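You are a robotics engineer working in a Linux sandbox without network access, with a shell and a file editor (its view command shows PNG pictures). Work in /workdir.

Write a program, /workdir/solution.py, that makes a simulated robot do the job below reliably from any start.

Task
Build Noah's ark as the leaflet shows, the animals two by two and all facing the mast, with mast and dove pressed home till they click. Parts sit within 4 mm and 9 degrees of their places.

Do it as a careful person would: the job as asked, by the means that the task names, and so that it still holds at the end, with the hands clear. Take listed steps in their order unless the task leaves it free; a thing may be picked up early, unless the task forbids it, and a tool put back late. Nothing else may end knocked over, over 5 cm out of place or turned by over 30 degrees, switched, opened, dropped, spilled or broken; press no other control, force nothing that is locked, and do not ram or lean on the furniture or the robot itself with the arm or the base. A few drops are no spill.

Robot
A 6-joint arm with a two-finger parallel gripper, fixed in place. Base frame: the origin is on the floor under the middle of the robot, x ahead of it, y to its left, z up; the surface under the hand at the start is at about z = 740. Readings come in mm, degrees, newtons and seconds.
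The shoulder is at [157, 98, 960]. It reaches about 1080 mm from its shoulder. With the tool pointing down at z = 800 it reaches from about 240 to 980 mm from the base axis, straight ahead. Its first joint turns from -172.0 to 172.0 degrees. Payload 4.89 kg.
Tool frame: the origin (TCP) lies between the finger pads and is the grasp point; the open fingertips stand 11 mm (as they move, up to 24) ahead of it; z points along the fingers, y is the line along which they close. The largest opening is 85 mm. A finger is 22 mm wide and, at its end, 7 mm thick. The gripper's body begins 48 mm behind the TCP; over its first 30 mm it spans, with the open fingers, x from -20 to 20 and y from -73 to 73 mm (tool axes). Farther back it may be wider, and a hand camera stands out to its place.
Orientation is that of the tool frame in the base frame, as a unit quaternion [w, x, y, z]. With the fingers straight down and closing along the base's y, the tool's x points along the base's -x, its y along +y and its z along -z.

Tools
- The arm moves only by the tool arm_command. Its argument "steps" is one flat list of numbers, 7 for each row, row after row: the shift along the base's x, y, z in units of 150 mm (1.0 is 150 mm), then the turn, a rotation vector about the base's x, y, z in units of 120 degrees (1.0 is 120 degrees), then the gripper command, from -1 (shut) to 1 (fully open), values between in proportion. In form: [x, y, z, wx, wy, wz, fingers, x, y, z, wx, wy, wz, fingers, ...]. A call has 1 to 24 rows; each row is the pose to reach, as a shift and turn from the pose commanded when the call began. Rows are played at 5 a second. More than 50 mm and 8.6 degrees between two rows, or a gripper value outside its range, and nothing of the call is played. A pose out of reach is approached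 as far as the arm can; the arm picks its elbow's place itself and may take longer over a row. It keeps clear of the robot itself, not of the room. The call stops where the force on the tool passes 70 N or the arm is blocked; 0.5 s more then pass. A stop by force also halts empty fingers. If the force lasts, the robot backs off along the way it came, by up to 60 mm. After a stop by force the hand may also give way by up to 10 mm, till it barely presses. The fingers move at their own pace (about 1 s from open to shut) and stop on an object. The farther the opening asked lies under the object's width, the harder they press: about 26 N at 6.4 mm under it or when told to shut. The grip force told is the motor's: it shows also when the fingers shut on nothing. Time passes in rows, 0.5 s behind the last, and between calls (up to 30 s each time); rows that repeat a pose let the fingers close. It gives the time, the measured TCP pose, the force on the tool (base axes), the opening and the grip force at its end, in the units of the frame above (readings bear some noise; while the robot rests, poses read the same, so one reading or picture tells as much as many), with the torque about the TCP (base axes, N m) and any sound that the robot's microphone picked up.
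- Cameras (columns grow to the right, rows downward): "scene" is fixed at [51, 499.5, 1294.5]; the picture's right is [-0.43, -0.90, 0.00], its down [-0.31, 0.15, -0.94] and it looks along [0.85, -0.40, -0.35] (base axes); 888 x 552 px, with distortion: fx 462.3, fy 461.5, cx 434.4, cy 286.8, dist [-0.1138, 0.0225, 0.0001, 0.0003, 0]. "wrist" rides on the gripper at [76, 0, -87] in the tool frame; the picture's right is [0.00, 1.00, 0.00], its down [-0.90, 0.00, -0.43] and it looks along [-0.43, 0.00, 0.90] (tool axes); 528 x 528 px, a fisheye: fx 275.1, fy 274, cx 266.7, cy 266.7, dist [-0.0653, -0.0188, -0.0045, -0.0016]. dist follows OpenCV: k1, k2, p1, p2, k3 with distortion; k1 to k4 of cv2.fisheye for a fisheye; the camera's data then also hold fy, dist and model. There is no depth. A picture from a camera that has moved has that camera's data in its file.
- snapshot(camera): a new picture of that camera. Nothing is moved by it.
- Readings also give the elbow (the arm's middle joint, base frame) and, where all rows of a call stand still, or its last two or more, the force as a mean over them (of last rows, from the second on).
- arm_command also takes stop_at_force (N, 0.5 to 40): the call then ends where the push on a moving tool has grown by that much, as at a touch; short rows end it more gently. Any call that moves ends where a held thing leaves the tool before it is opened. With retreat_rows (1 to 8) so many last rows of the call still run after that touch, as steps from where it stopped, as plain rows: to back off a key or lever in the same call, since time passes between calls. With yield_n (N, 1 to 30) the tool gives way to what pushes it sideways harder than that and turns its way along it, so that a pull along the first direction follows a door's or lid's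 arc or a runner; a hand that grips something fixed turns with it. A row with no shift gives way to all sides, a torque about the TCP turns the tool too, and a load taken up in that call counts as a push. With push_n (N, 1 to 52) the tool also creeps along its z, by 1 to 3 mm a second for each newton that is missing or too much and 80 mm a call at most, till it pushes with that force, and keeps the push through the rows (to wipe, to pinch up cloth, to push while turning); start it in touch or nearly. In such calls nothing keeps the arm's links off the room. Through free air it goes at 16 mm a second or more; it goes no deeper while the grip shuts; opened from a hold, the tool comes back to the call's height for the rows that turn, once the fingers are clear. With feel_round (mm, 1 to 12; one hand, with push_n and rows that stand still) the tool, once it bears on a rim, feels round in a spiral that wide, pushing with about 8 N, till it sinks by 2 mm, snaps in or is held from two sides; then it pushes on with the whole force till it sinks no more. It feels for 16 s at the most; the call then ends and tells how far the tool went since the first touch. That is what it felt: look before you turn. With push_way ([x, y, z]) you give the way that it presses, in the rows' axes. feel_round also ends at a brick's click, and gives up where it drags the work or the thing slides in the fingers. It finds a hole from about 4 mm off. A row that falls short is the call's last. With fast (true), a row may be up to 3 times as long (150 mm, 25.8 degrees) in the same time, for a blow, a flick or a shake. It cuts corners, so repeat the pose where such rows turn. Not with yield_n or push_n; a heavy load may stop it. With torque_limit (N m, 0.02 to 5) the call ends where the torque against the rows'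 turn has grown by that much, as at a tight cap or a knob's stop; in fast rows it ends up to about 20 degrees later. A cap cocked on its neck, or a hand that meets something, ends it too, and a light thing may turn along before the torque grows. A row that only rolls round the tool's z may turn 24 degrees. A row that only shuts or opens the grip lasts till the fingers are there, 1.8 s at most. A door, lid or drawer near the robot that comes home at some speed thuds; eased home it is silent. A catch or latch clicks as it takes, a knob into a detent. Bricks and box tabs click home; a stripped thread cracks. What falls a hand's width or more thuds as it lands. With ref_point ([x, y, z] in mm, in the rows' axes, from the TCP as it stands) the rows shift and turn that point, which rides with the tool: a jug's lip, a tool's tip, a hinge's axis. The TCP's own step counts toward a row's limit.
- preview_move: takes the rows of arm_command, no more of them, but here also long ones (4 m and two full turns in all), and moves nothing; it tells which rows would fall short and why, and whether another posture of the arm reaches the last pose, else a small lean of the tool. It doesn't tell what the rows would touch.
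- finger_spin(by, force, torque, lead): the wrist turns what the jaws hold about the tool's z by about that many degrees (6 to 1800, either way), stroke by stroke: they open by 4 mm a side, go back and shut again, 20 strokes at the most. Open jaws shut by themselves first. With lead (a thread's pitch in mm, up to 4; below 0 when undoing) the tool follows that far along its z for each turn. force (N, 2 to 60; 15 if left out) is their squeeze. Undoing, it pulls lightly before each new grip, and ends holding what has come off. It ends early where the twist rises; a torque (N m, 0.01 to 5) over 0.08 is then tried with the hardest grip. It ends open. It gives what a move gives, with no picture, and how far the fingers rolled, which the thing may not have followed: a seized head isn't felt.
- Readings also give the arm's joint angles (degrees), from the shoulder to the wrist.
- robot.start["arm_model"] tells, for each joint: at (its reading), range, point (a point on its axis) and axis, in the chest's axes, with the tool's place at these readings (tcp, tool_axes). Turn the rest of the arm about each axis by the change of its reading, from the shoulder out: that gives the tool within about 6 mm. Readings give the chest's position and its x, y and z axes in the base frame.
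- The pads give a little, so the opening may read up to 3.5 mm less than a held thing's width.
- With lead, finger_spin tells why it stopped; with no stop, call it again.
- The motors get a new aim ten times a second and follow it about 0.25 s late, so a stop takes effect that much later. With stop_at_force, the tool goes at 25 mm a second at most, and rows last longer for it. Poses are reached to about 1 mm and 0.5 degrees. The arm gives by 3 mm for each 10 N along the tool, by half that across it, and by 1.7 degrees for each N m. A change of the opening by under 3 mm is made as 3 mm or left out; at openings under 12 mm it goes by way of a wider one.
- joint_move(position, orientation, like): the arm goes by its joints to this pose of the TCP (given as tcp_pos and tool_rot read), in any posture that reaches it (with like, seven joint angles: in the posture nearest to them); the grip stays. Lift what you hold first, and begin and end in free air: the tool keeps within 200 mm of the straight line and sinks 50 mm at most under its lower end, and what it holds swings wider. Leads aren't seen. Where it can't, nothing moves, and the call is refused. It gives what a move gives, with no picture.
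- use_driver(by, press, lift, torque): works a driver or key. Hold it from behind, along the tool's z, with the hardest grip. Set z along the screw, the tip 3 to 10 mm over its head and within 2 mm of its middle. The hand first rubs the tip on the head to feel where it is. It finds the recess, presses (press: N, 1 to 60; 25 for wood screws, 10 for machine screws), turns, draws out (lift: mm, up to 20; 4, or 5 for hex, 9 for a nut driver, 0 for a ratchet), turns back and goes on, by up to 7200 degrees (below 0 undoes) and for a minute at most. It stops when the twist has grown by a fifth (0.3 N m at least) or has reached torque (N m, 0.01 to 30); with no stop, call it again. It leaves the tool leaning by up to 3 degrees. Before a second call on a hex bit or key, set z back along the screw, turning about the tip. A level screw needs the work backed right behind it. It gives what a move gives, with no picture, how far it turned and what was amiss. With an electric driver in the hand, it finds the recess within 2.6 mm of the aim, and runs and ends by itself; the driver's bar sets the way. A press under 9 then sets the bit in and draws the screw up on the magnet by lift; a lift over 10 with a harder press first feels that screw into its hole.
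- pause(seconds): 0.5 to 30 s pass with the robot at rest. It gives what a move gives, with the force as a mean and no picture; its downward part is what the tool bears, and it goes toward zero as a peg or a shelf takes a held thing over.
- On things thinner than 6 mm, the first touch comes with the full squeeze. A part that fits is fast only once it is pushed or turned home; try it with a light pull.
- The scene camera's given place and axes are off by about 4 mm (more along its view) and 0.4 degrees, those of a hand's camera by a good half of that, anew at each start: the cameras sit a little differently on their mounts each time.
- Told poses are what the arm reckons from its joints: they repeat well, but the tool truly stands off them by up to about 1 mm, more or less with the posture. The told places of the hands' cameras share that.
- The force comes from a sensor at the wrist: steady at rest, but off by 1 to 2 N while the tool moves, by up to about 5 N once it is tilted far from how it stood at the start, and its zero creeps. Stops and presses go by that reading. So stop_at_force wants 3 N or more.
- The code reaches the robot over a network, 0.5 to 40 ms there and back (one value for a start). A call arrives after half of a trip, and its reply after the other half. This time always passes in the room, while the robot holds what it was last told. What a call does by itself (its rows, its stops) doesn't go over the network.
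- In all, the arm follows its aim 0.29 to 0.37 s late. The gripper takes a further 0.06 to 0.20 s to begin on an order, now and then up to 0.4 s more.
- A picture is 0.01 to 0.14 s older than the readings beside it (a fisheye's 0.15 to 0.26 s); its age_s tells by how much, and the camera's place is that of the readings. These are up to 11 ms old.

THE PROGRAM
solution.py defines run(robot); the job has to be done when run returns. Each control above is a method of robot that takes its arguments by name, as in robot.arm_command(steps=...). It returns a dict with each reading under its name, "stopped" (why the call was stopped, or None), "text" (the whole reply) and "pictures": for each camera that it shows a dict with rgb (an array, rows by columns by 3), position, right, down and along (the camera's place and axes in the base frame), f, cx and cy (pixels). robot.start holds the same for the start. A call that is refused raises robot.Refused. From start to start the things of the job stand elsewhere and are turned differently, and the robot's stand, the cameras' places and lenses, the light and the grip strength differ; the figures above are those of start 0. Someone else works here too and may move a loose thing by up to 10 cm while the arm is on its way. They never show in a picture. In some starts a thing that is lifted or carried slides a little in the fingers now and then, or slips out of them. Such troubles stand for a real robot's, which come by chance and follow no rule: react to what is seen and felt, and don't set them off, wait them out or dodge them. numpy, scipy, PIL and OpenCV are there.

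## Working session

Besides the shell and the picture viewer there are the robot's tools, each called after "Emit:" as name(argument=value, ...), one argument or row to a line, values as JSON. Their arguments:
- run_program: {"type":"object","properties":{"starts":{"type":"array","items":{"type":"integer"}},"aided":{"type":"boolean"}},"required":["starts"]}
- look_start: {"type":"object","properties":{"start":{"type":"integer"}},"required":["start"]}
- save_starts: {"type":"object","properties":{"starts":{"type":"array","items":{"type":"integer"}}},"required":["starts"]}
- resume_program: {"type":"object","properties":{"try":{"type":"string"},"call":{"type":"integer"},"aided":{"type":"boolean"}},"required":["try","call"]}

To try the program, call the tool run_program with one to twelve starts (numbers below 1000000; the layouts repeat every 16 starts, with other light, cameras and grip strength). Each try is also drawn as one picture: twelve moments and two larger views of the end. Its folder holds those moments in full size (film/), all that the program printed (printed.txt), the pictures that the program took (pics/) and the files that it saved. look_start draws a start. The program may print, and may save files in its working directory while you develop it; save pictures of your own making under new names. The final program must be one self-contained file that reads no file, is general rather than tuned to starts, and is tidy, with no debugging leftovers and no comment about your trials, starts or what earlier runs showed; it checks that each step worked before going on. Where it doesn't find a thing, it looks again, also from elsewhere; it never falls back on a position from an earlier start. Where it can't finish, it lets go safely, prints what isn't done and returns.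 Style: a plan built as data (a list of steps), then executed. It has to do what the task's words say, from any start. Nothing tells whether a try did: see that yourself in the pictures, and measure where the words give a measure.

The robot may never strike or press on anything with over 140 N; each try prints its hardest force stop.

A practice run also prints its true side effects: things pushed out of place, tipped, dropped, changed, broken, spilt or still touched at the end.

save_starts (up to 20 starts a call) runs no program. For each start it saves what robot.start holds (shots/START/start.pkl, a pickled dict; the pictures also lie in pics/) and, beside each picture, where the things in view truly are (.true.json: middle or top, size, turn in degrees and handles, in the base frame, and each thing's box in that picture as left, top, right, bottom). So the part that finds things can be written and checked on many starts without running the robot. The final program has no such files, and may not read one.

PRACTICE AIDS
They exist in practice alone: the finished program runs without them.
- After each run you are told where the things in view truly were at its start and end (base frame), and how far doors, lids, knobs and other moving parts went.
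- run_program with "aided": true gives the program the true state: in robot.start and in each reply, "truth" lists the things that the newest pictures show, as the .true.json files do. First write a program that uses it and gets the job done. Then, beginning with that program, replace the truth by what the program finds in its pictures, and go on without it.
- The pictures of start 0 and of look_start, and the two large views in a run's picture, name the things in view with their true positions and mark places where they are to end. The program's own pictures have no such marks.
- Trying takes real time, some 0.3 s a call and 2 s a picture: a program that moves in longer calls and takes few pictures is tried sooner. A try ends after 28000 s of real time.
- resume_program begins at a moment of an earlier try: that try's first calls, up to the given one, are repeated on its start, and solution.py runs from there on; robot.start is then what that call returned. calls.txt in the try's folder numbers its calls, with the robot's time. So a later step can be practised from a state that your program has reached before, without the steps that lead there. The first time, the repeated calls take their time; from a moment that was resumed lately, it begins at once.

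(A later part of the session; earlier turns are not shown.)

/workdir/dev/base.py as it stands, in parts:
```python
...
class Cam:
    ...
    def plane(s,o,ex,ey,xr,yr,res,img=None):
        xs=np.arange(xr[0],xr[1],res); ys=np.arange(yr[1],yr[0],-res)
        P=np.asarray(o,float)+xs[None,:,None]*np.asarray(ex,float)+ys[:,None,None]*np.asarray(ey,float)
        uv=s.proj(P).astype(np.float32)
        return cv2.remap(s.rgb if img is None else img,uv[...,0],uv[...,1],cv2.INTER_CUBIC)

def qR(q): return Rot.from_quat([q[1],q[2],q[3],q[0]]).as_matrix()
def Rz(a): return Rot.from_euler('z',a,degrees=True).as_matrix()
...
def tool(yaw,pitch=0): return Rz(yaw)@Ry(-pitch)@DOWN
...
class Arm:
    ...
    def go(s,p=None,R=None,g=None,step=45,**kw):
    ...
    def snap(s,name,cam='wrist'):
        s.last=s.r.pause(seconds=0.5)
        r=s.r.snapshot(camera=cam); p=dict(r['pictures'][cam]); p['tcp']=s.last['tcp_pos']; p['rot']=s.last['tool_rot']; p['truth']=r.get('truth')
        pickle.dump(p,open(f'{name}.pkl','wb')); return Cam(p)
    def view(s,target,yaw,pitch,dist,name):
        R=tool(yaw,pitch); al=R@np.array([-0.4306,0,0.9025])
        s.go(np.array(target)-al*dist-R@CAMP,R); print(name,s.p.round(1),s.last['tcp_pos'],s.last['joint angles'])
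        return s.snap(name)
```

View /workdir/v/l0.jpg

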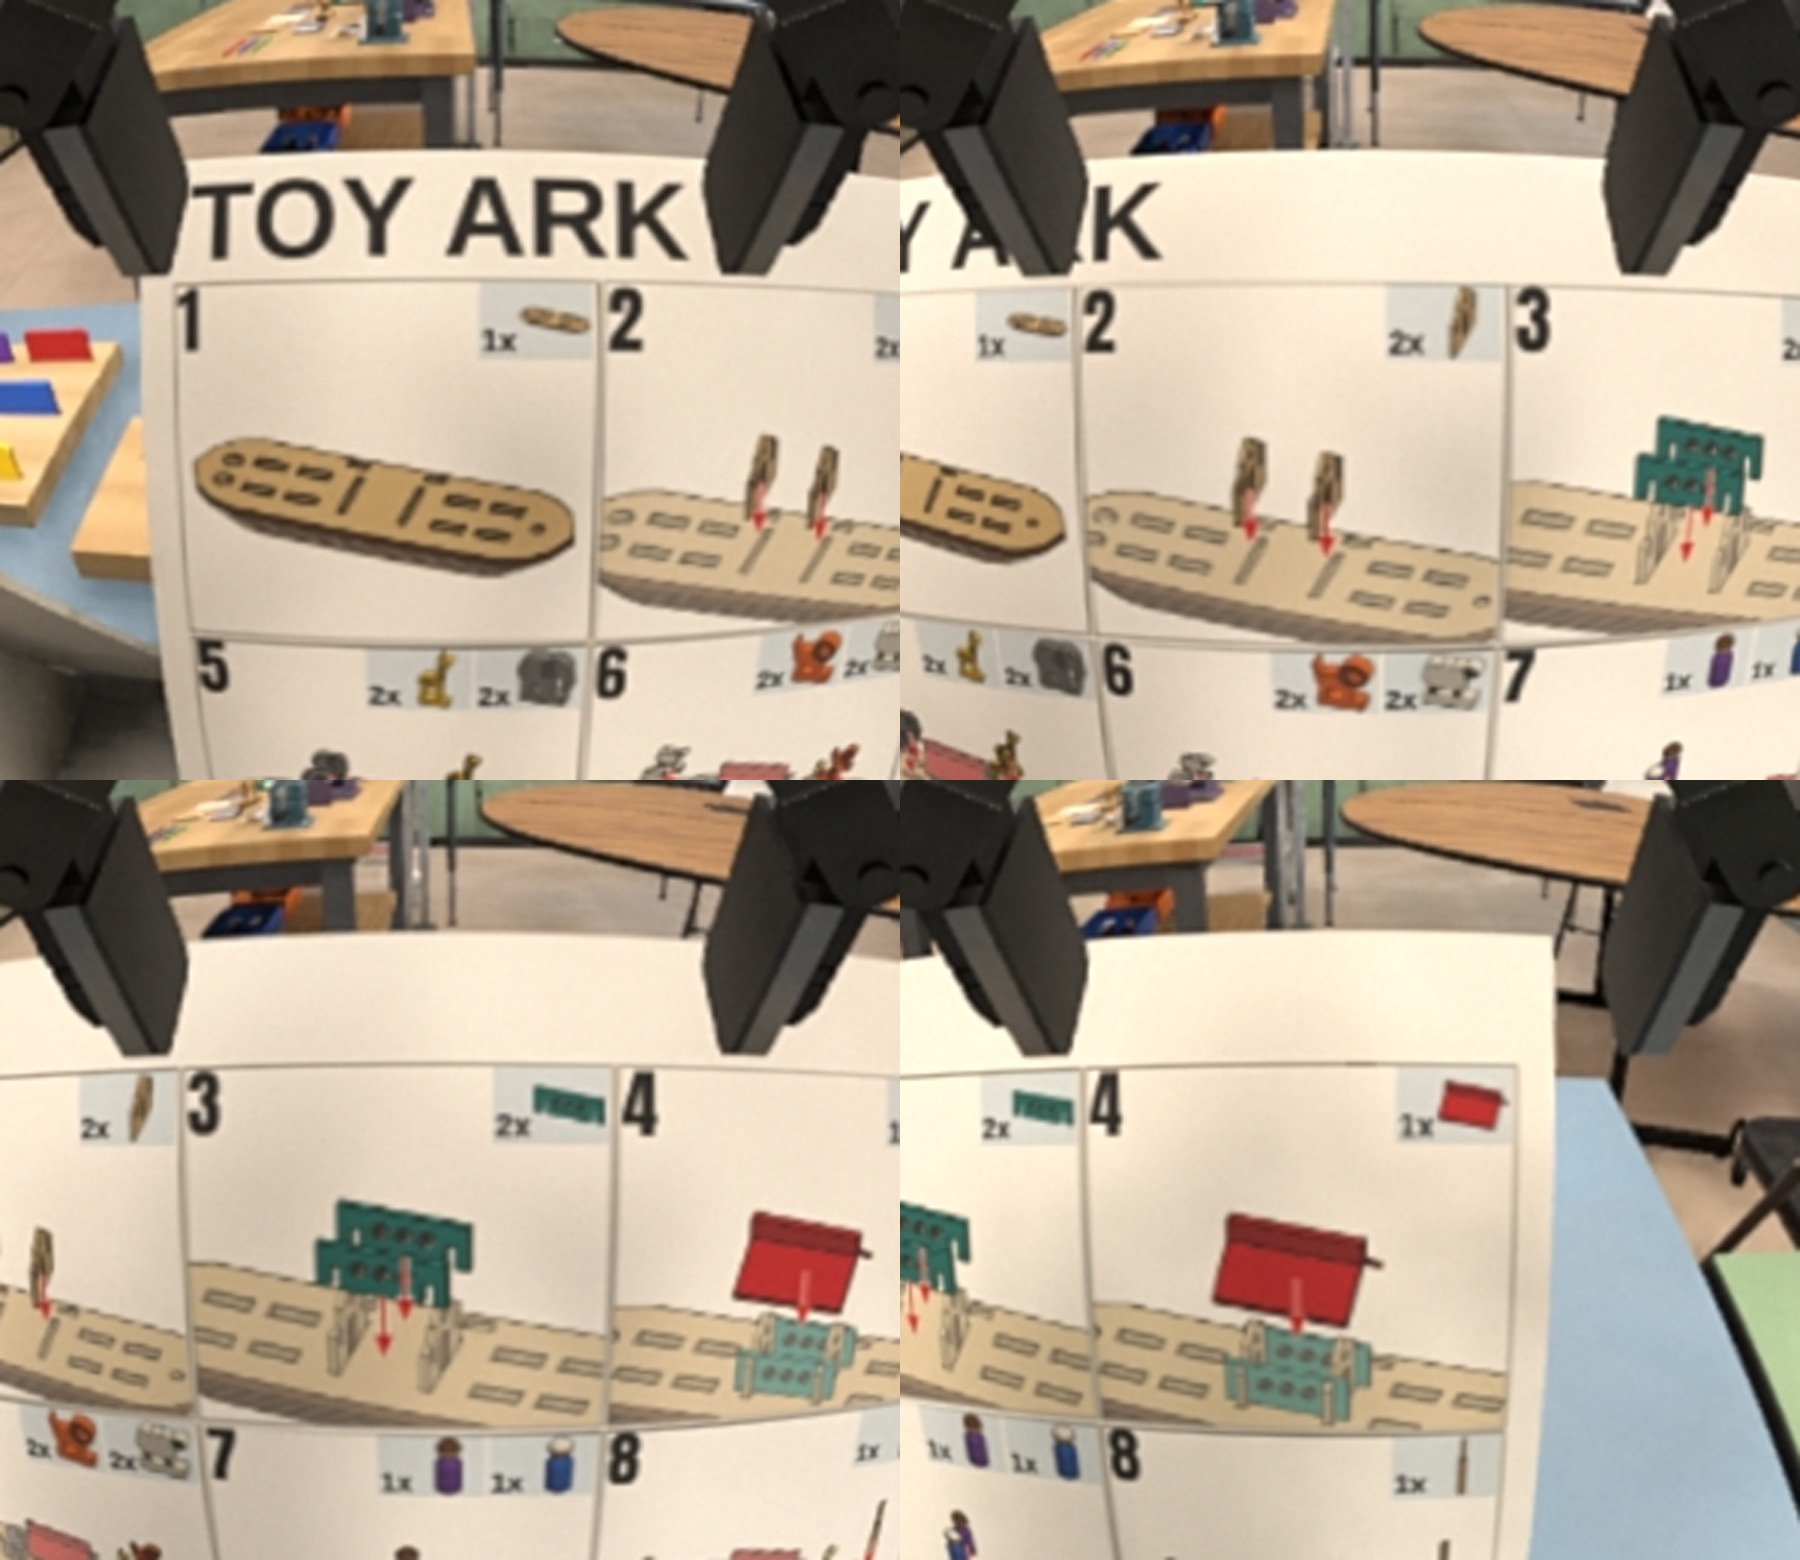

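View /workdir/v/l1.jpg

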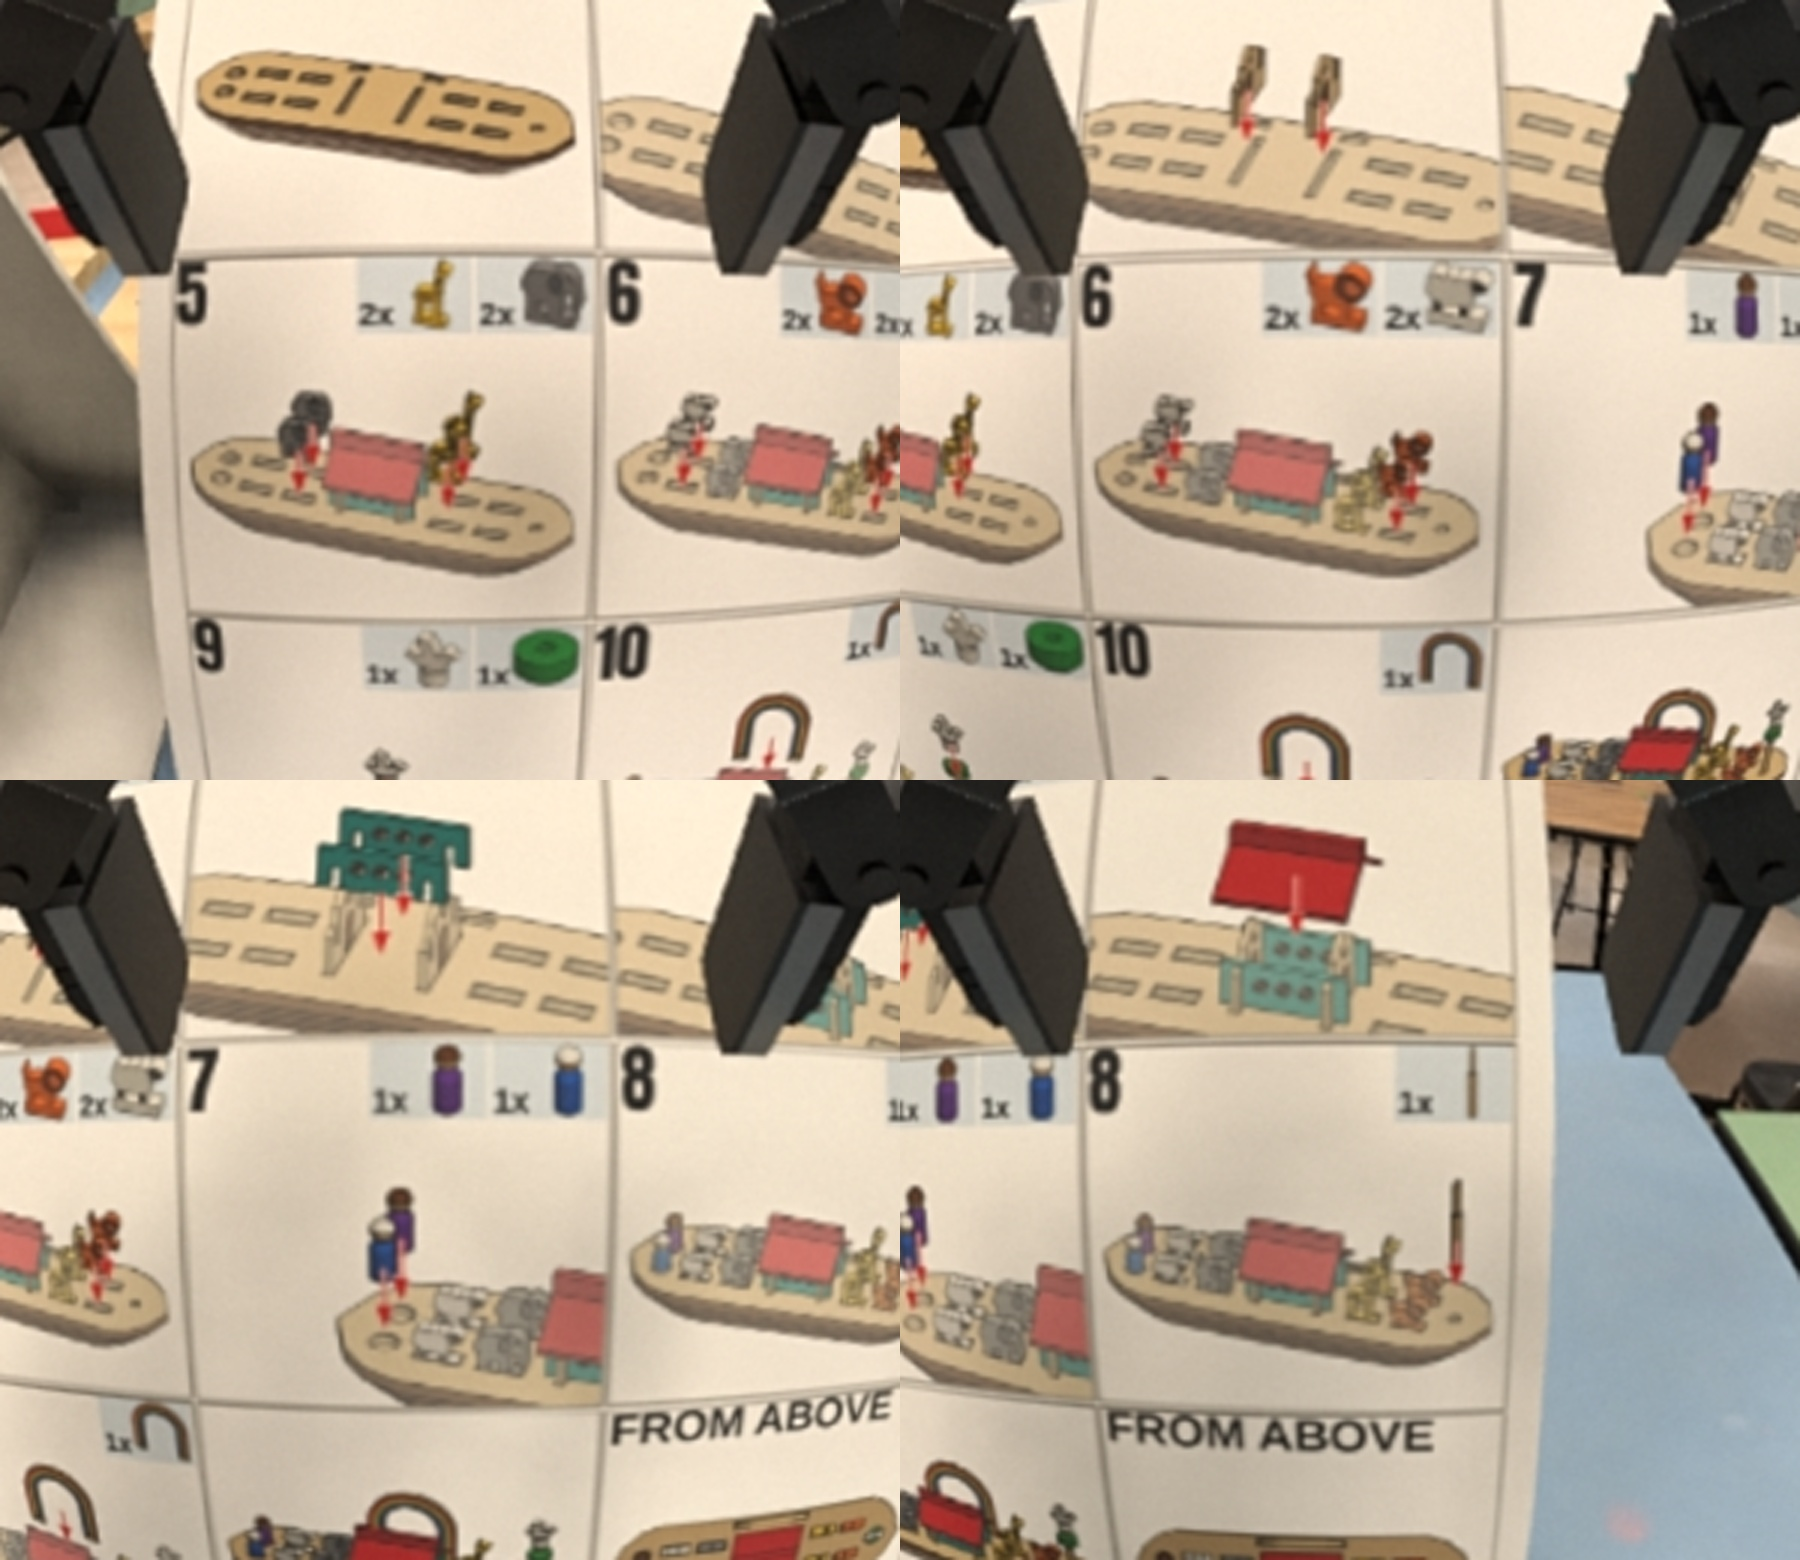

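View /workdir/v/l2.jpg

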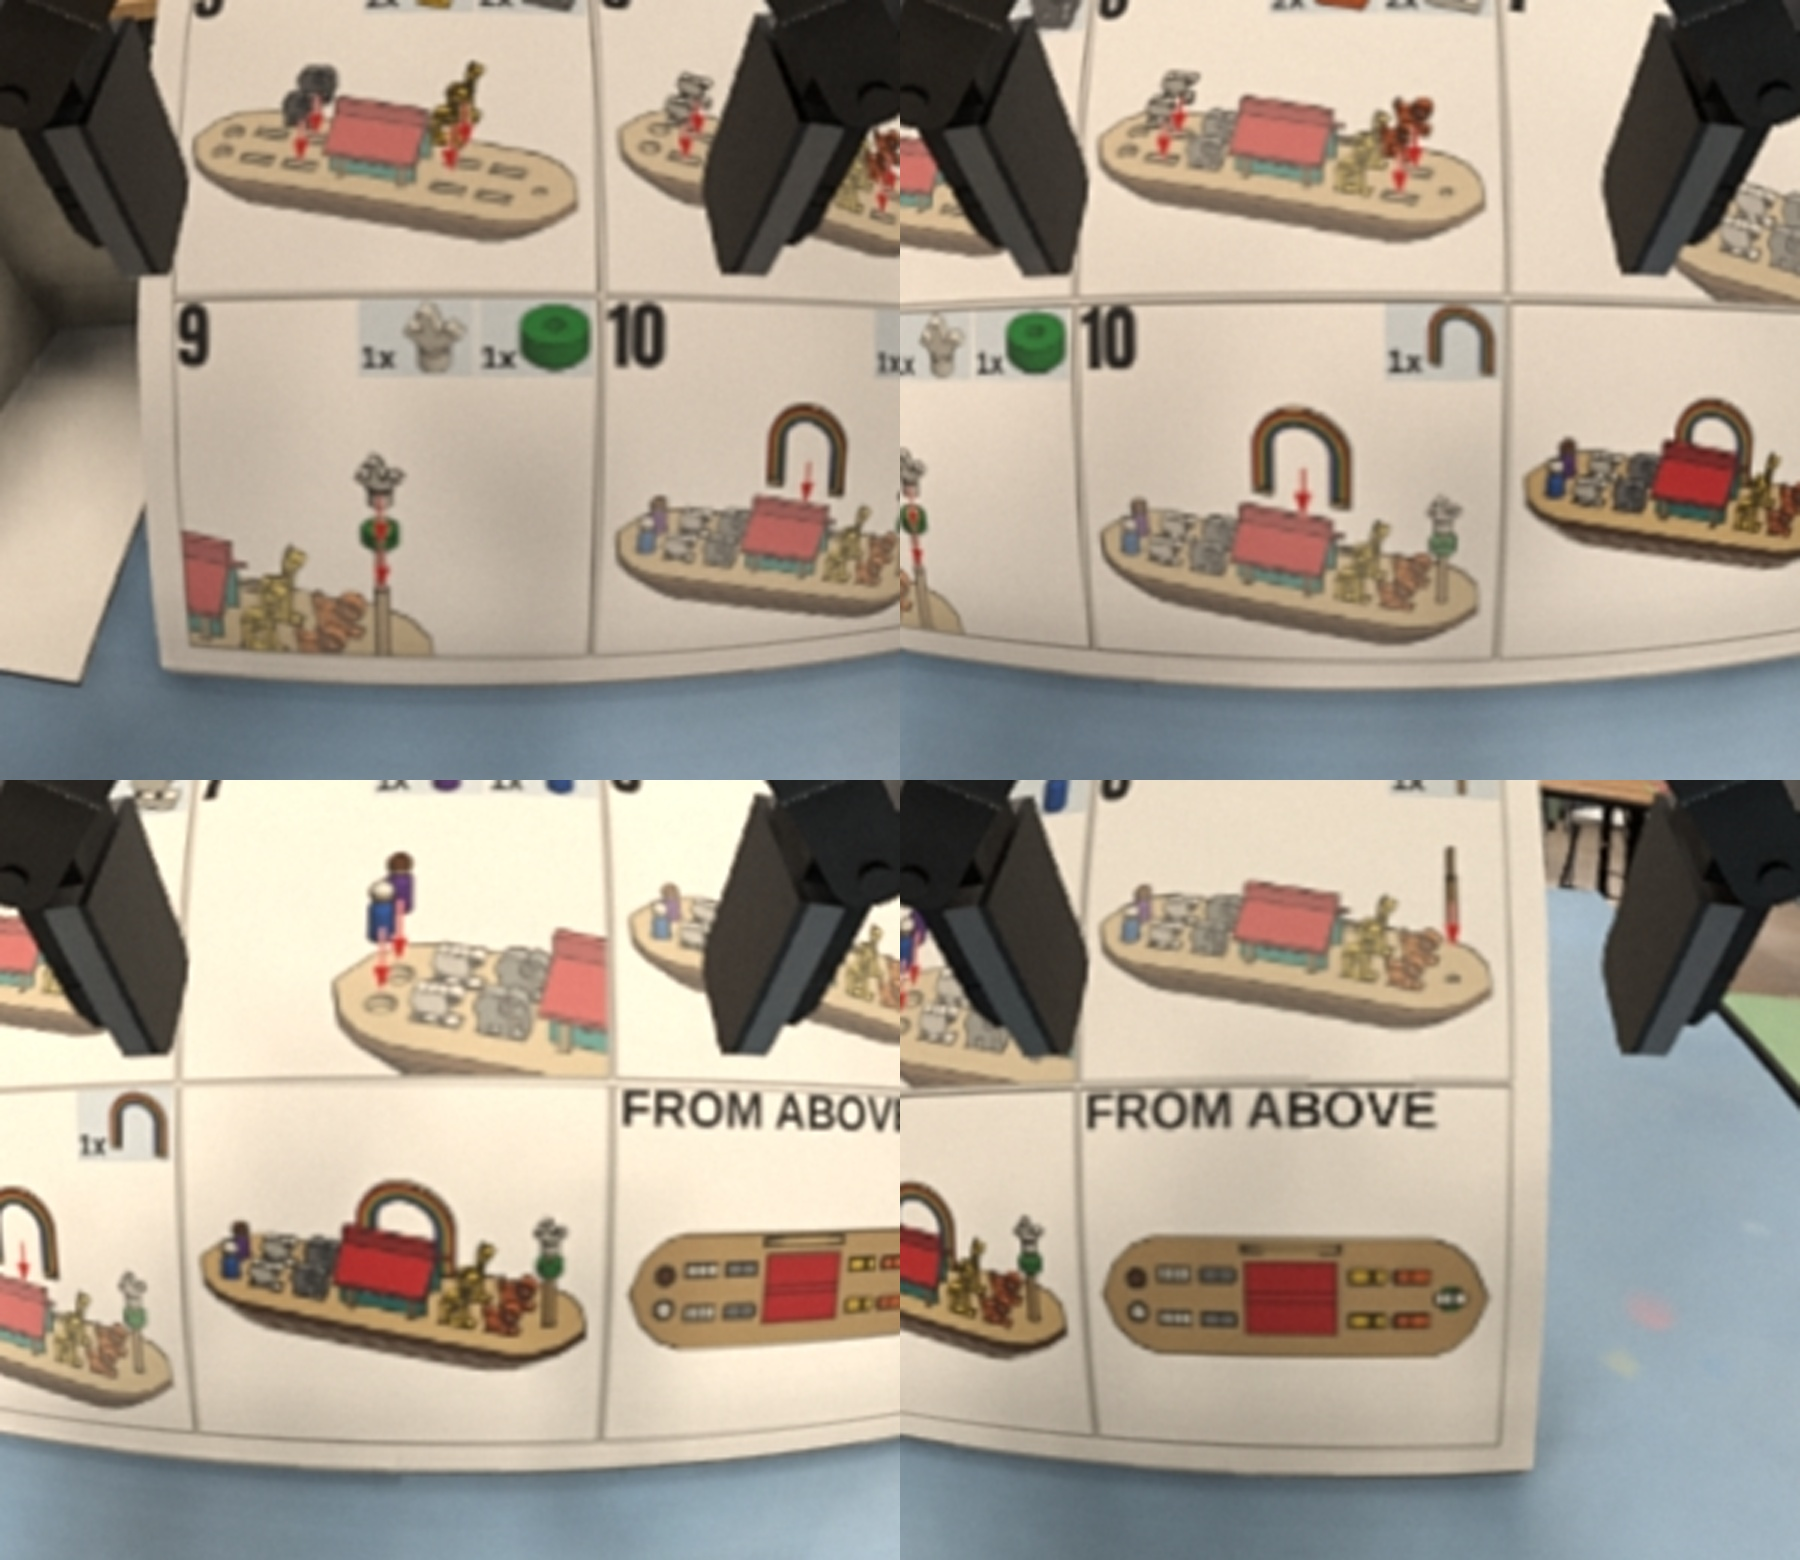

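```bash
cd /workdir; python3 -c "
import sys; sys.path.insert(0,'dev')
from base import *
d='runs/002_start0/'
P=lambda n: pickle.load(open(d+n+'.pkl','rb'))
L=lambda n: P(n)['rgb'][::-1,::-1,::-1]
Z=lambda n: cv2.resize(L(n)[110:410,110:410],None,fx=2,fy=2,interpolation=cv2.INTER_CUBIC)
z=[Z(n) for n in ('rack_top','rack_front','roof','ring','dove','hull_1')]
cv2.imwrite('v/a.jpg',np.vstack([np.hstack(z[:3]),np.hstack(z[3:])]))
R=Rz(-89)
z=[Cam(P(f'hull_{i}')).plane([752,91,786],R[:,0],R[:,1],(-250,250),(-80,80),1/3)[:,:,::-1] for i in range(3)]
cv2.imwrite('v/b.jpg',np.vstack(z))
"
```

```text
(no output)
```

View /workdir/v/a.jpg

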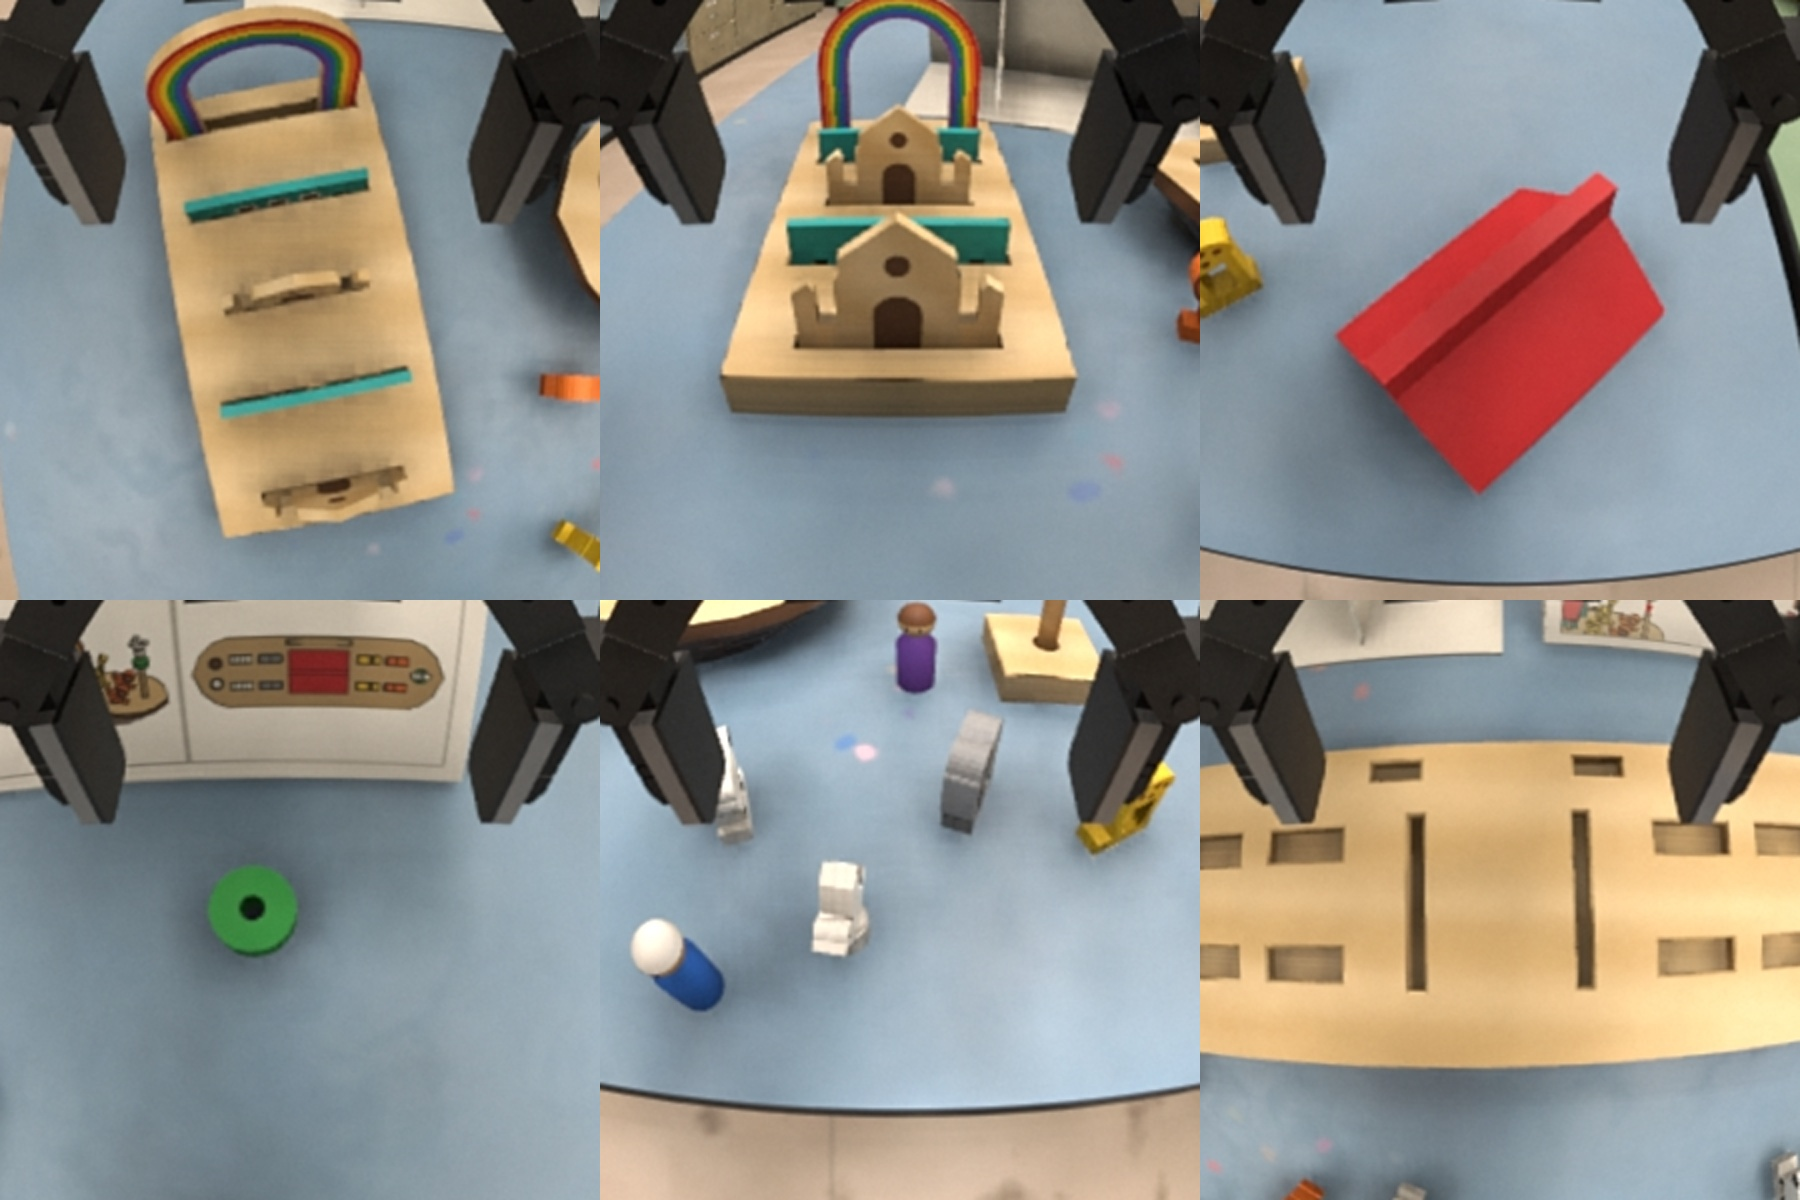

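View /workdir/v/b.jpg

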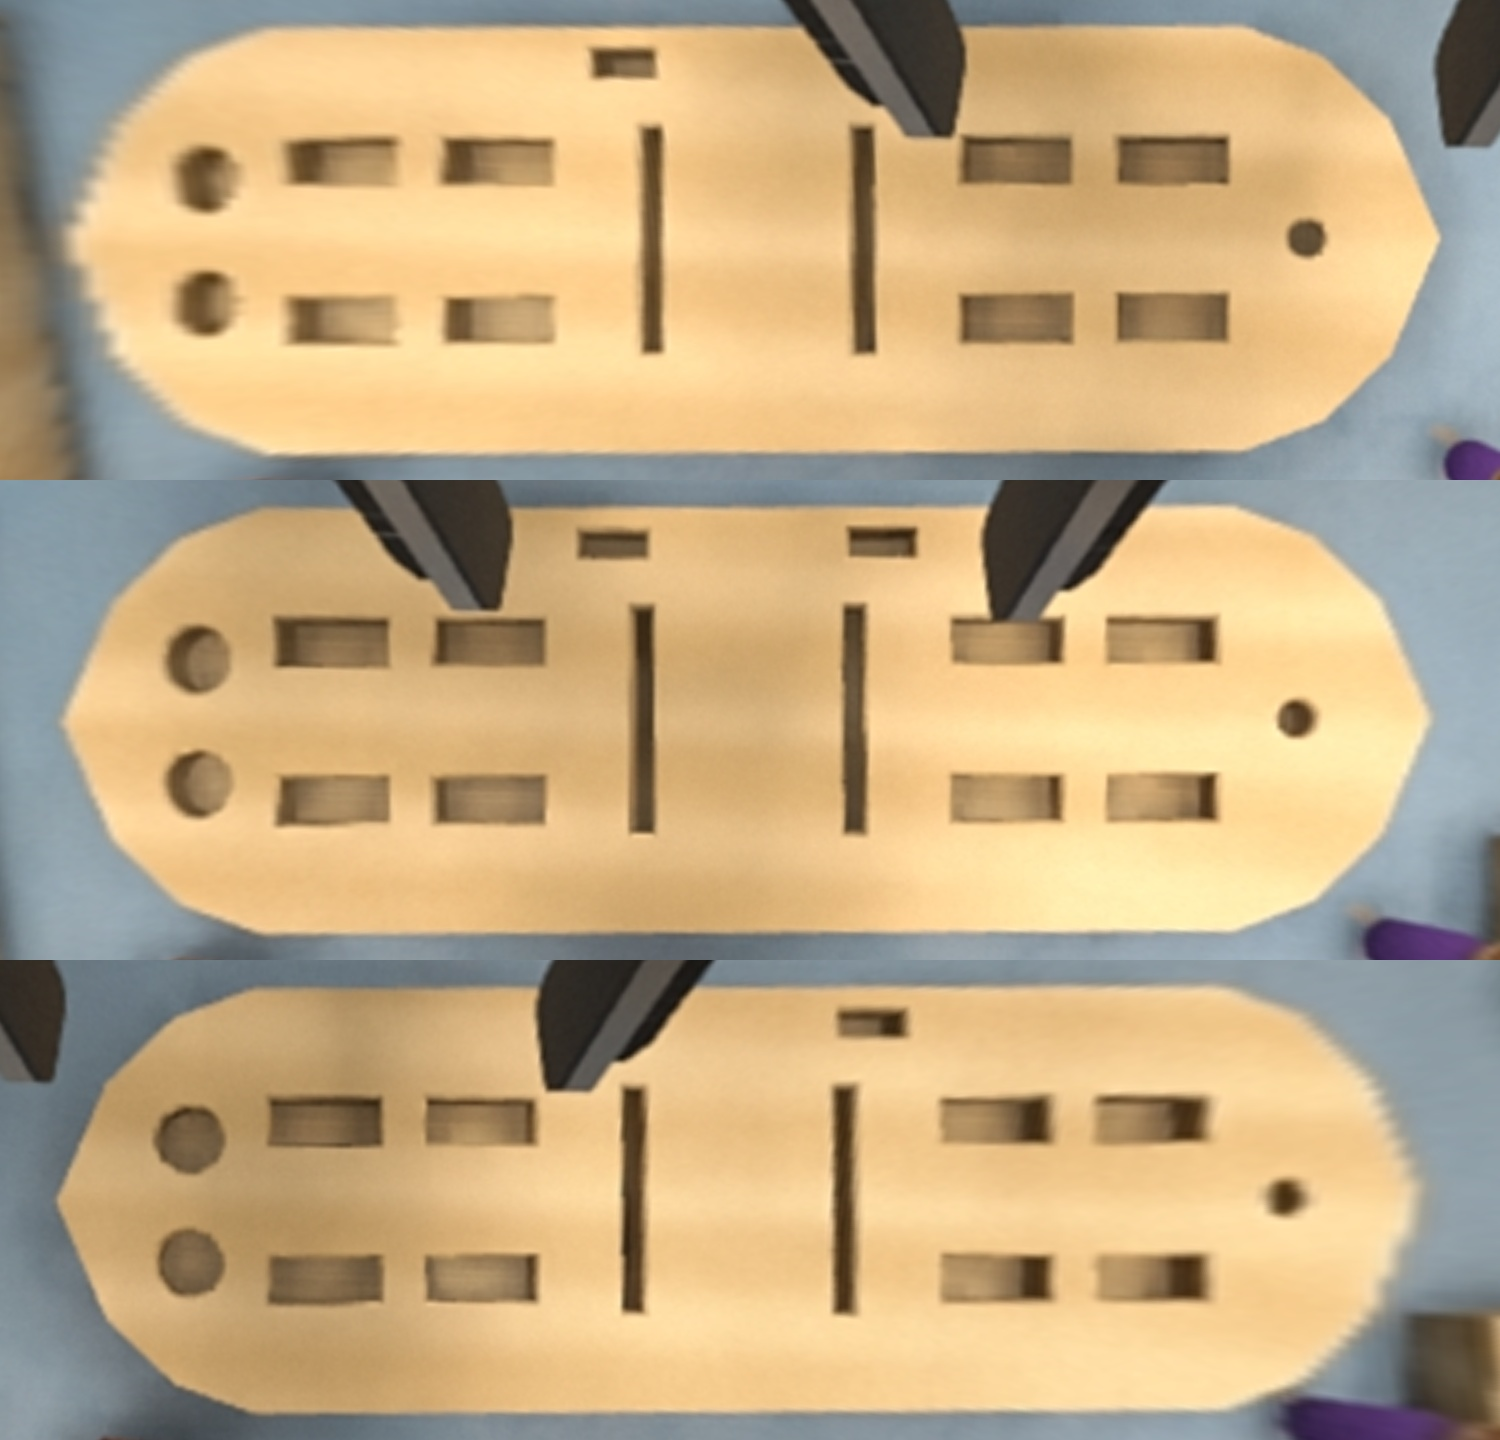

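```bash
cd /workdir; python3 -c "
import sys,glob,json; sys.path.insert(0,'dev')
from base import *
np.set_printoptions(precision=3,suppress=True,linewidth=150)
for f in sorted(glob.glob('runs/002_start0/*.pkl'))[:9]:
    p=pickle.load(open(f,'rb')); c=Cam(p); R=qR(p['rot'])
    print(f[16:],(c.o-p['tcp'])@R, Rot.from_matrix(R.T@c.R).as_euler('zyx',degrees=True),p['age_s'])
for i in range(16):
    s=pickle.load(open(f'shots/{i}/start.pkl','rb')); p=s['pictures']['wrist']; c=Cam(p); R=qR(s['tool_rot'])
    T=json.load(open(f'shots/{i}/pics/000_scene.true.json'))['things']+json.load(open(f'shots/{i}/pics/000_wrist.true.json'))['things']
    T=list({(t['name'],tuple(t['centre'])):t for t in T}.values())
    h=T[0]; Rh=Rz(h['yaw'])
    W=sorted([t for t in T if t['name'] in('cabin wall','cabin gable')],key=lambda t:((np.array(t['centre'])-h['centre'])@Rh)[1])
    a,b=np.array(W[0]['centre']),np.array(W[1]['centre']); rb=a+(b-a)*4
    far=max(np.hypot(t['centre'][0]-60,t['centre'][1]) for t in T if 'wooden' in t['name'] or 'doll' in t['name'] or 'roof' in t['name'])
    q=np.array([(np.array(t['centre'])-h['centre'])@Rh for t in T if 'wooden' in t['name'] or 'doll' in t['name'] or 'roof' in t['name']])
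    hr=np.array(h['centre'])+Rh@[0,60,0]
    print(i,((c.o-s['tcp_pos'])@R).round(1),p['cx'],p['dist'][0],''.join(t['name'][6] for t in W),W[0]['yaw']-h['yaw'],((rb-h['centre'])@Rh)[:2].round(),'r',np.hypot(rb[0]-60,rb[1]).round(),np.hypot(hr[0]-60,hr[1]).round(),far.round(),q.min(0)[:2].round(),q.max(0)[:2].round())
"
```

```text
dove.pkl [ 75.047  -0.027 -86.501] [ 90.088 -25.51   -0.067] 0.169
hull_0.pkl [ 74.666  -0.3   -86.792] [ 89.983 -25.375  -0.104] 0.168
hull_1.pkl [ 74.888  -0.1   -86.817] [ 89.977 -25.375  -0.125] 0.173
hull_2.pkl [ 74.854  -0.303 -86.724] [ 89.969 -25.387  -0.03 ] 0.155
leaf_0.pkl [ 74.817  -0.072 -86.19 ] [ 90.139 -25.386   0.002] 0.164
leaf_1.pkl [ 75.199  -0.462 -86.527] [ 89.995 -25.391  -0.067] 0.166
leaf_10.pkl [ 75.43   -0.3   -86.071] [ 90.137 -25.464  -0.063] 0.155
leaf_11.pkl [ 75.467   0.1   -86.207] [ 90.127 -25.46   -0.059] 0.17
leaf_2.pkl [ 75.293  -0.162 -86.108] [ 89.984 -25.489  -0.063] 0.158
0 [ 75.   -0.  -86.7] 266.7 -0.0653 gwgw 10.0 [-403.   66.] r 899.0 758.0 660.0 [-212. -257.] [477. -87.]
1 [ 75.6   1.  -86.3] 266.7 -0.0653 gwgw -1.0 [-387.  143.] r 750.0 782.0 1032.0 [-263. -237.] [412. 137.]
2 [ 75.5  -0.7 -86.6] 266.7 -0.0653 gwgw 13.0 [-390.   23.] r 700.0 741.0 834.0 [-280. -262.] [327.  88.]
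3 [ 74.7   0.6 -86.4] 266.7 -0.0653 gwgw 2.0 [-355.    0.] r 685.0 738.0 788.0 [-457. -269.] [334.  98.]
4 [ 76.6  -0.3 -86.2] 266.7 -0.0653 gwgw -14.0 [-348.   -0.] r 683.0 735.0 891.0 [-250. -276.] [432. 121.]
5 [ 76.5  -0.  -86.6] 266.7 -0.0653 gwgw -2.0 [-335.  -18.] r 729.0 843.0 930.0 [-272. -262.] [426.  46.]
6 [ 75.2   0.8 -86.7] 266.7 -0.0653 gwgw -1.0 [-376.   65.] r 892.0 863.0 1001.0 [-168. -205.] [469. 119.]
7 [ 76.2   0.7 -86.6] 266.7 -0.0653 gwgw -8.0 [-363.   45.] r 700.0 741.0 957.0 [-257. -247.] [465.  21.]
8 [ 75.9  -0.3 -86.2] 266.7 -0.0653 gwgw 18.0 [-400.   54.] r 856.0 797.0 879.0 [-158. -264.] [428. 112.]
9 [ 75.4   0.6 -86.7] 266.7 -0.0653 gwgw 0.0 [-337.   82.] r 938.0 846.0 922.0 [-214. -242.] [306. 119.]
10 [ 75.8  -1.  -86.6] 266.7 -0.0653 gwgw 3.0 [-371.  120.] r 767.0 757.0 912.0 [-306. -272.] [391.  -2.]
11 [ 75.9   0.4 -86.9] 266.7 -0.0653 gwgw -6.0 [-373.   13.] r 764.0 777.0 891.0 [-186. -278.] [461. -17.]
12 [ 75.2  -0.4 -86.5] 266.7 -0.0653 gwgw -22.0 [-319.   56.] r 749.0 749.0 929.0 [-201. -216.] [512.  61.]
13 [ 75.3   0.7 -86.6] 266.7 -0.0653 gwgw -1.0 [-377.   22.] r 840.0 892.0 1044.0 [-173. -254.] [461. -14.]
14 [ 76.2  -0.6 -86.4] 266.7 -0.0653 gwgw 18.0 [-397.   64.] r 801.0 785.0 971.0 [-265. -256.] [464.  55.]
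15 [ 75.6  -0.6 -86.5] 266.7 -0.0653 gwgw 17.0 [-391.   11.] r 734.0 763.0 919.0 [-223. -226.] [402. 122.]
```

```bash
cd /workdir; python3 -c "
import sys,glob,json; sys.path.insert(0,'dev')
from base import *
for i in range(16):
    T=json.load(open(f'shots/{i}/pics/000_scene.true.json'))['things']+json.load(open(f'shots/{i}/pics/000_wrist.true.json'))['things']
    T=list({(t['name'],tuple(t['centre'])):t for t in T}.values())
    o=[]
    for t in T:
        x,y,_=t['centre']; r=np.hypot(x-60,y); az=np.degrees(np.arctan2(y,x-60))
        if r>880 or r<330: o.append(f\"{t['name'].split()[1]} r{r:.0f} rel{(t['yaw']-az+90)%180-90:.0f}\")
    L=[t for t in T if 'wooden' in t['name'] or 'doll' in t['name']]
    d=min(np.hypot(*(np.array(a['centre'])-b['centre'])[:2]) for a in L for b in L if a is not b)
    print(i,len(T),round(d),o)
"
```

```text
0 16 61 []
1 16 65 ['roof r1032 rel-51']
2 16 57 []
3 16 66 []
4 16 55 ['roof r891 rel64']
5 16 55 ['roof r930 rel-45']
6 16 59 ['roof r1001 rel-32', 'sheep r912 rel30', 'elephant r916 rel67']
7 16 74 ['roof r957 rel-49']
8 16 62 []
9 16 48 ['wall r888 rel66', 'giraffe r922 rel68']
10 16 50 ['roof r912 rel39']
11 16 53 ['peg r891 rel48']
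12 16 63 ['giraffe r929 rel-50']
13 16 63 ['roof r1044 rel2', 'peg r918 rel-3']
14 16 75 ['roof r971 rel56']
15 16 47 ['roof r919 rel-14']
```

```bash
cd /workdir; cat dev/base.py > solution.py; cat >> solution.py <<'EOF'
G=lambda w: w/85*2-1
def run(robot):
    a=Arm(robot)
    T=robot.start['truth']
    a.go([650,90,1000],tool(0,0))
    k=0
    for p,yaw,pitch in (([740,90,900],0,0),([740,90,900],-60,0),([740,90,900],-120,0),([740,90,900],60,0),([740,90,900],120,0),([740,230,850],90,0),([740,230,850],0,0),([740,-50,850],0,0),([740,-50,850],-90,0),([740,90,830],0,0),([700,90,880],0,20),([740,90,1000],0,-15)):
        a.go(p,tool(yaw,pitch)); print(p,yaw,a.last['tcp_pos'],a.last['joint angles']); a.snap(f'cal_{k}'); print('   ',a.last['tcp_pos']); k+=1
    a.go([500,10,900],tool(0,0))
    for w in (85,60,40,30,20,12,0):
        a.go(g=G(w)); print(w,a.last['finger_gap']); a.snap(f'gap_{w}')
    spot=np.array([490,10,0.])
    for j,zg in ((7,45),(8,38),(9,38),(6,36),(14,36),(15,36),(1,60),(2,46)):
        t=T[j]; n=t['name'].split()[0 if 'doll' in t['name'] else 1]
        c=np.array(t['centre']); c[2]=0; yaw=(t['yaw']+90)%180-90; up=np.array([0,0,900.]); dn=np.array([0,0,740.+zg])
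        w=34 if j>2 else 22
        a.go(c+up,tool(yaw),G(w)); a.go(c+dn,step=20); a.snap(n+'_pre'); a.go(g=-1); print(n,a.last['text'])
        a.go(c+up,step=20); a.snap(n+'_held')
        if j<=2:
            a.go(c+dn,step=10,stop_at_force=8); print(a.last['text']); a.go(g=G(w)); a.go(c+up); continue
        y2=90 if yaw>=0 else -90
        if 'doll' in t['name']: y2=0
        a.go(spot+up,tool(y2)); a.go(spot+dn,step=15); a.go(g=G(w)); a.go(spot+up); a.go(R=tool(0),g=1)
        h=t['centre'][2]
        for i,(vy,vp,d) in enumerate(((0,0,150),(-35,35,150),(0,50,135),(35,35,150))):
            a.view(spot+[0,0,h],vy,vp,d+(10 if j==7 else 0),f'{n}_{i}')
        a.go(spot+up,tool(0)); a.go(spot+up,tool(y2),G(w)); a.go(spot+dn,step=20); a.go(g=-1); a.go(spot+up,step=20)
        a.go(c+up,tool(yaw)); a.go(c+dn,step=15); a.go(g=G(w)); a.go(c+up)
EOF
```

```text
(no output)
```

Emit:
run_program(
  starts=[0],
  aided=true,
)

```text
start 0: the program ran to its end; ended at 390 s after 285 calls; force stops 1, the hardest at 70 N; side effects: ark giraffe0 on the floor; picture: runs/003_start0/film.png
truly, at the start (base frame, mm): ark hull middle [752.0, 91.0, 763.0], turned -89.0 degrees; cabin gable middle [595.0, 451.0, 782.0], turned -79.0 degrees; cabin wall middle [649.0, 462.0, 764.0], turned -79.0 degrees; cabin gable middle [703.0, 472.0, 782.0], turned -79.0 degrees; cabin wall middle [757.0, 483.0, 764.0], turned -79.0 degrees; cabin roof middle [556.0, -389.0, 766.0], turned 134.0 degrees; wooden sheep middle [584.0, -84.0, 760.0], turned 16.0 degrees; wooden giraffe middle [540.0, 286.0, 782.0], turned 58.0 degrees; wooden lion middle [647.0, 301.0, 764.0], turned 85.0 degrees; wooden elephant middle [521.0, 103.0, 764.0], turned 125.0 degrees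; wooden lion middle [576.0, 206.0, 764.0], turned 149.0 degrees; wooden elephant middle [586.0, -192.0, 764.0], turned 160.0 degrees; wooden sheep middle [580.0, 145.0, 760.0], turned 157.0 degrees; wooden giraffe middle [571.0, -258.0, 782.0], turned 119.0 degrees; blue peg doll middle [498.0, -81.0, 767.0], turned 165.0 degrees; purple peg doll middle [670.0, -170.0, 767.0], turned 169.0 degrees
truly, at the end (base frame, mm): ark hull middle [764.0, 89.0, 763.0], turned -93.0 degrees; cabin gable middle [595.0, 450.0, 782.0], turned -79.0 degrees; cabin wall middle [649.0, 461.0, 764.0], turned -79.0 degrees; cabin gable middle [703.0, 472.0, 782.0], turned -79.0 degrees; cabin wall middle [757.0, 482.0, 764.0], turned -79.0 degrees; cabin roof middle [556.0, -389.0, 766.0], turned 134.0 degrees; wooden sheep middle [585.0, -109.0, 747.0], turned -7.0 degrees; wooden lion middle [623.0, 297.0, 747.0], turned 87.0 degrees; wooden elephant middle [496.0, 90.0, 747.0], turned 134.0 degrees; wooden lion middle [576.0, 206.0, 764.0], turned 149.0 degrees; wooden elephant middle [586.0, -192.0, 764.0], turned 160.0 degrees; wooden sheep middle [582.0, 146.0, 760.0], turned 157.0 degrees; wooden giraffe middle [571.0, -258.0, 782.0], turned 119.0 degrees; blue peg doll middle [530.0, -31.0, 751.0], turned 99.0 degrees; purple peg doll middle [710.0, -147.0, 751.0], turned 88.0 degrees; lookout ring middle [847.0, -273.0, 748.0], turned 57.0 degrees
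t 70 N
stopped in row 6: the force on the tool changed by as much as was asked; the commanded pose now lies on the row's line, as far along as the tool got
t: 361.4
tcp_pos: [595.3, 454.7, 813.1]
tool_rot: [-0.099, 0.814, 0.521, -0.239]
wrist_force: [-0.3, -1.2, -0.8]
ft_torque: [0.19, -0.01, -0.13]
finger_gap: 34.3
gripper_force: 6.9
joint angles: [26.5, 54.0, 0.0, 56.7, 81.8, 81.9, 139.2]
elbow: [365.0, 159.9, 1210.2]
joints allow a turn about the tool's z of: [30.0, -310.0]
chest position: [-0.1, -0.1, 960.0]
chest axes: [[1.0, 0.0, 0.0], [0.0, 1.0, 0.0], [0.0, 0.0, 1.0]]
stops so far: 1, the hardest at 70 N
stopped in row 6: the force on the tool changed by as much as was asked; the commanded pose now lies on the row's line, as far along as the tool got
wall t: 379.4
tcp_pos: [648.2, 462.4, 787.8]
tool_rot: [-0.001, 0.637, 0.771, 0.001]
wrist_force: [0.0, -0.7, 3.9]
mean force: [-0.14, -0.61, 4.08]
ft_torque: [0.07, 0.05, 0.01]
finger_gap: 30.3
gripper_force: 6.3
joint angles: [27.8, 47.1, 0.0, 77.0, 124.2, 89.8, 106.9]
elbow: [331.8, 150.9, 1249.9]
joints allow a turn about the tool's z of: [60.0, -280.0]
chest position: [-0.2, -0.1, 960.0]
chest axes: [[1.0, 0.0, 0.0001], [0.0, 1.0, 0.0001], [-0.0001, -0.0001, 1.0]]
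stops so far: 1, the hardest at 70 N
STOP t: 387.1
tcp_pos: [649.0, 462.8, 808.2]
tool_rot: [-0.001, 0.637, 0.771, 0.0]
wrist_force: [-0.2, -0.7, 1.0]
ft_torque: [0.1, -0.03, 0.02]
finger_gap: 0.0
gripper_force: 16.5
joint angles: [27.8, 45.6, 0.0, 76.2, 121.8, 89.8, 106.9]
elbow: [326.0, 148.2, 1257.1]
joints allow a turn about the tool's z of: [60.0, -280.0]
chest position: [-0.1, -0.1, 960.0]
chest axes: [[1.0, 0.0, 0.0], [0.0, 1.0, 0.0], [0.0, 0.0, 1.0]]
stops so far: 1, the hardest at 70 N
stopped in row 11: the force on the tool changed by as much as was asked; the commanded pose now lies on the row's line, as far along as the tool got
t: 387.1
tcp_pos: [649.0, 462.8, 808.2]
tool_rot: [-0.001, 0.637, 0.771, 0.0]
wrist_force: [-0.2, -0.7, 1.0]
ft_torque: [0.1, -0.03, 0.02]
finger_gap: 0.0
gripper_force: 16.5
joint angles: [27.8, 45.6, 0.0, 76.2, 121.8, 89.8, 106.9]
elbow: [326.0, 148.2, 1257.1]
joints allow a turn about the tool's z of: [60.0, -280.0]
chest position: [-0.1, -0.1, 960.0]
chest axes: [[1.0, 0.0, 0.0], [0.0, 1.0, 0.0], [0.0, 0.0, 1.0]]
stops so far: 1, the hardest at 70 N
stopped in row 11: the force on the tool changed by as much as was asked; the commanded pose now lies on the row's line, as far along as the tool got
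```

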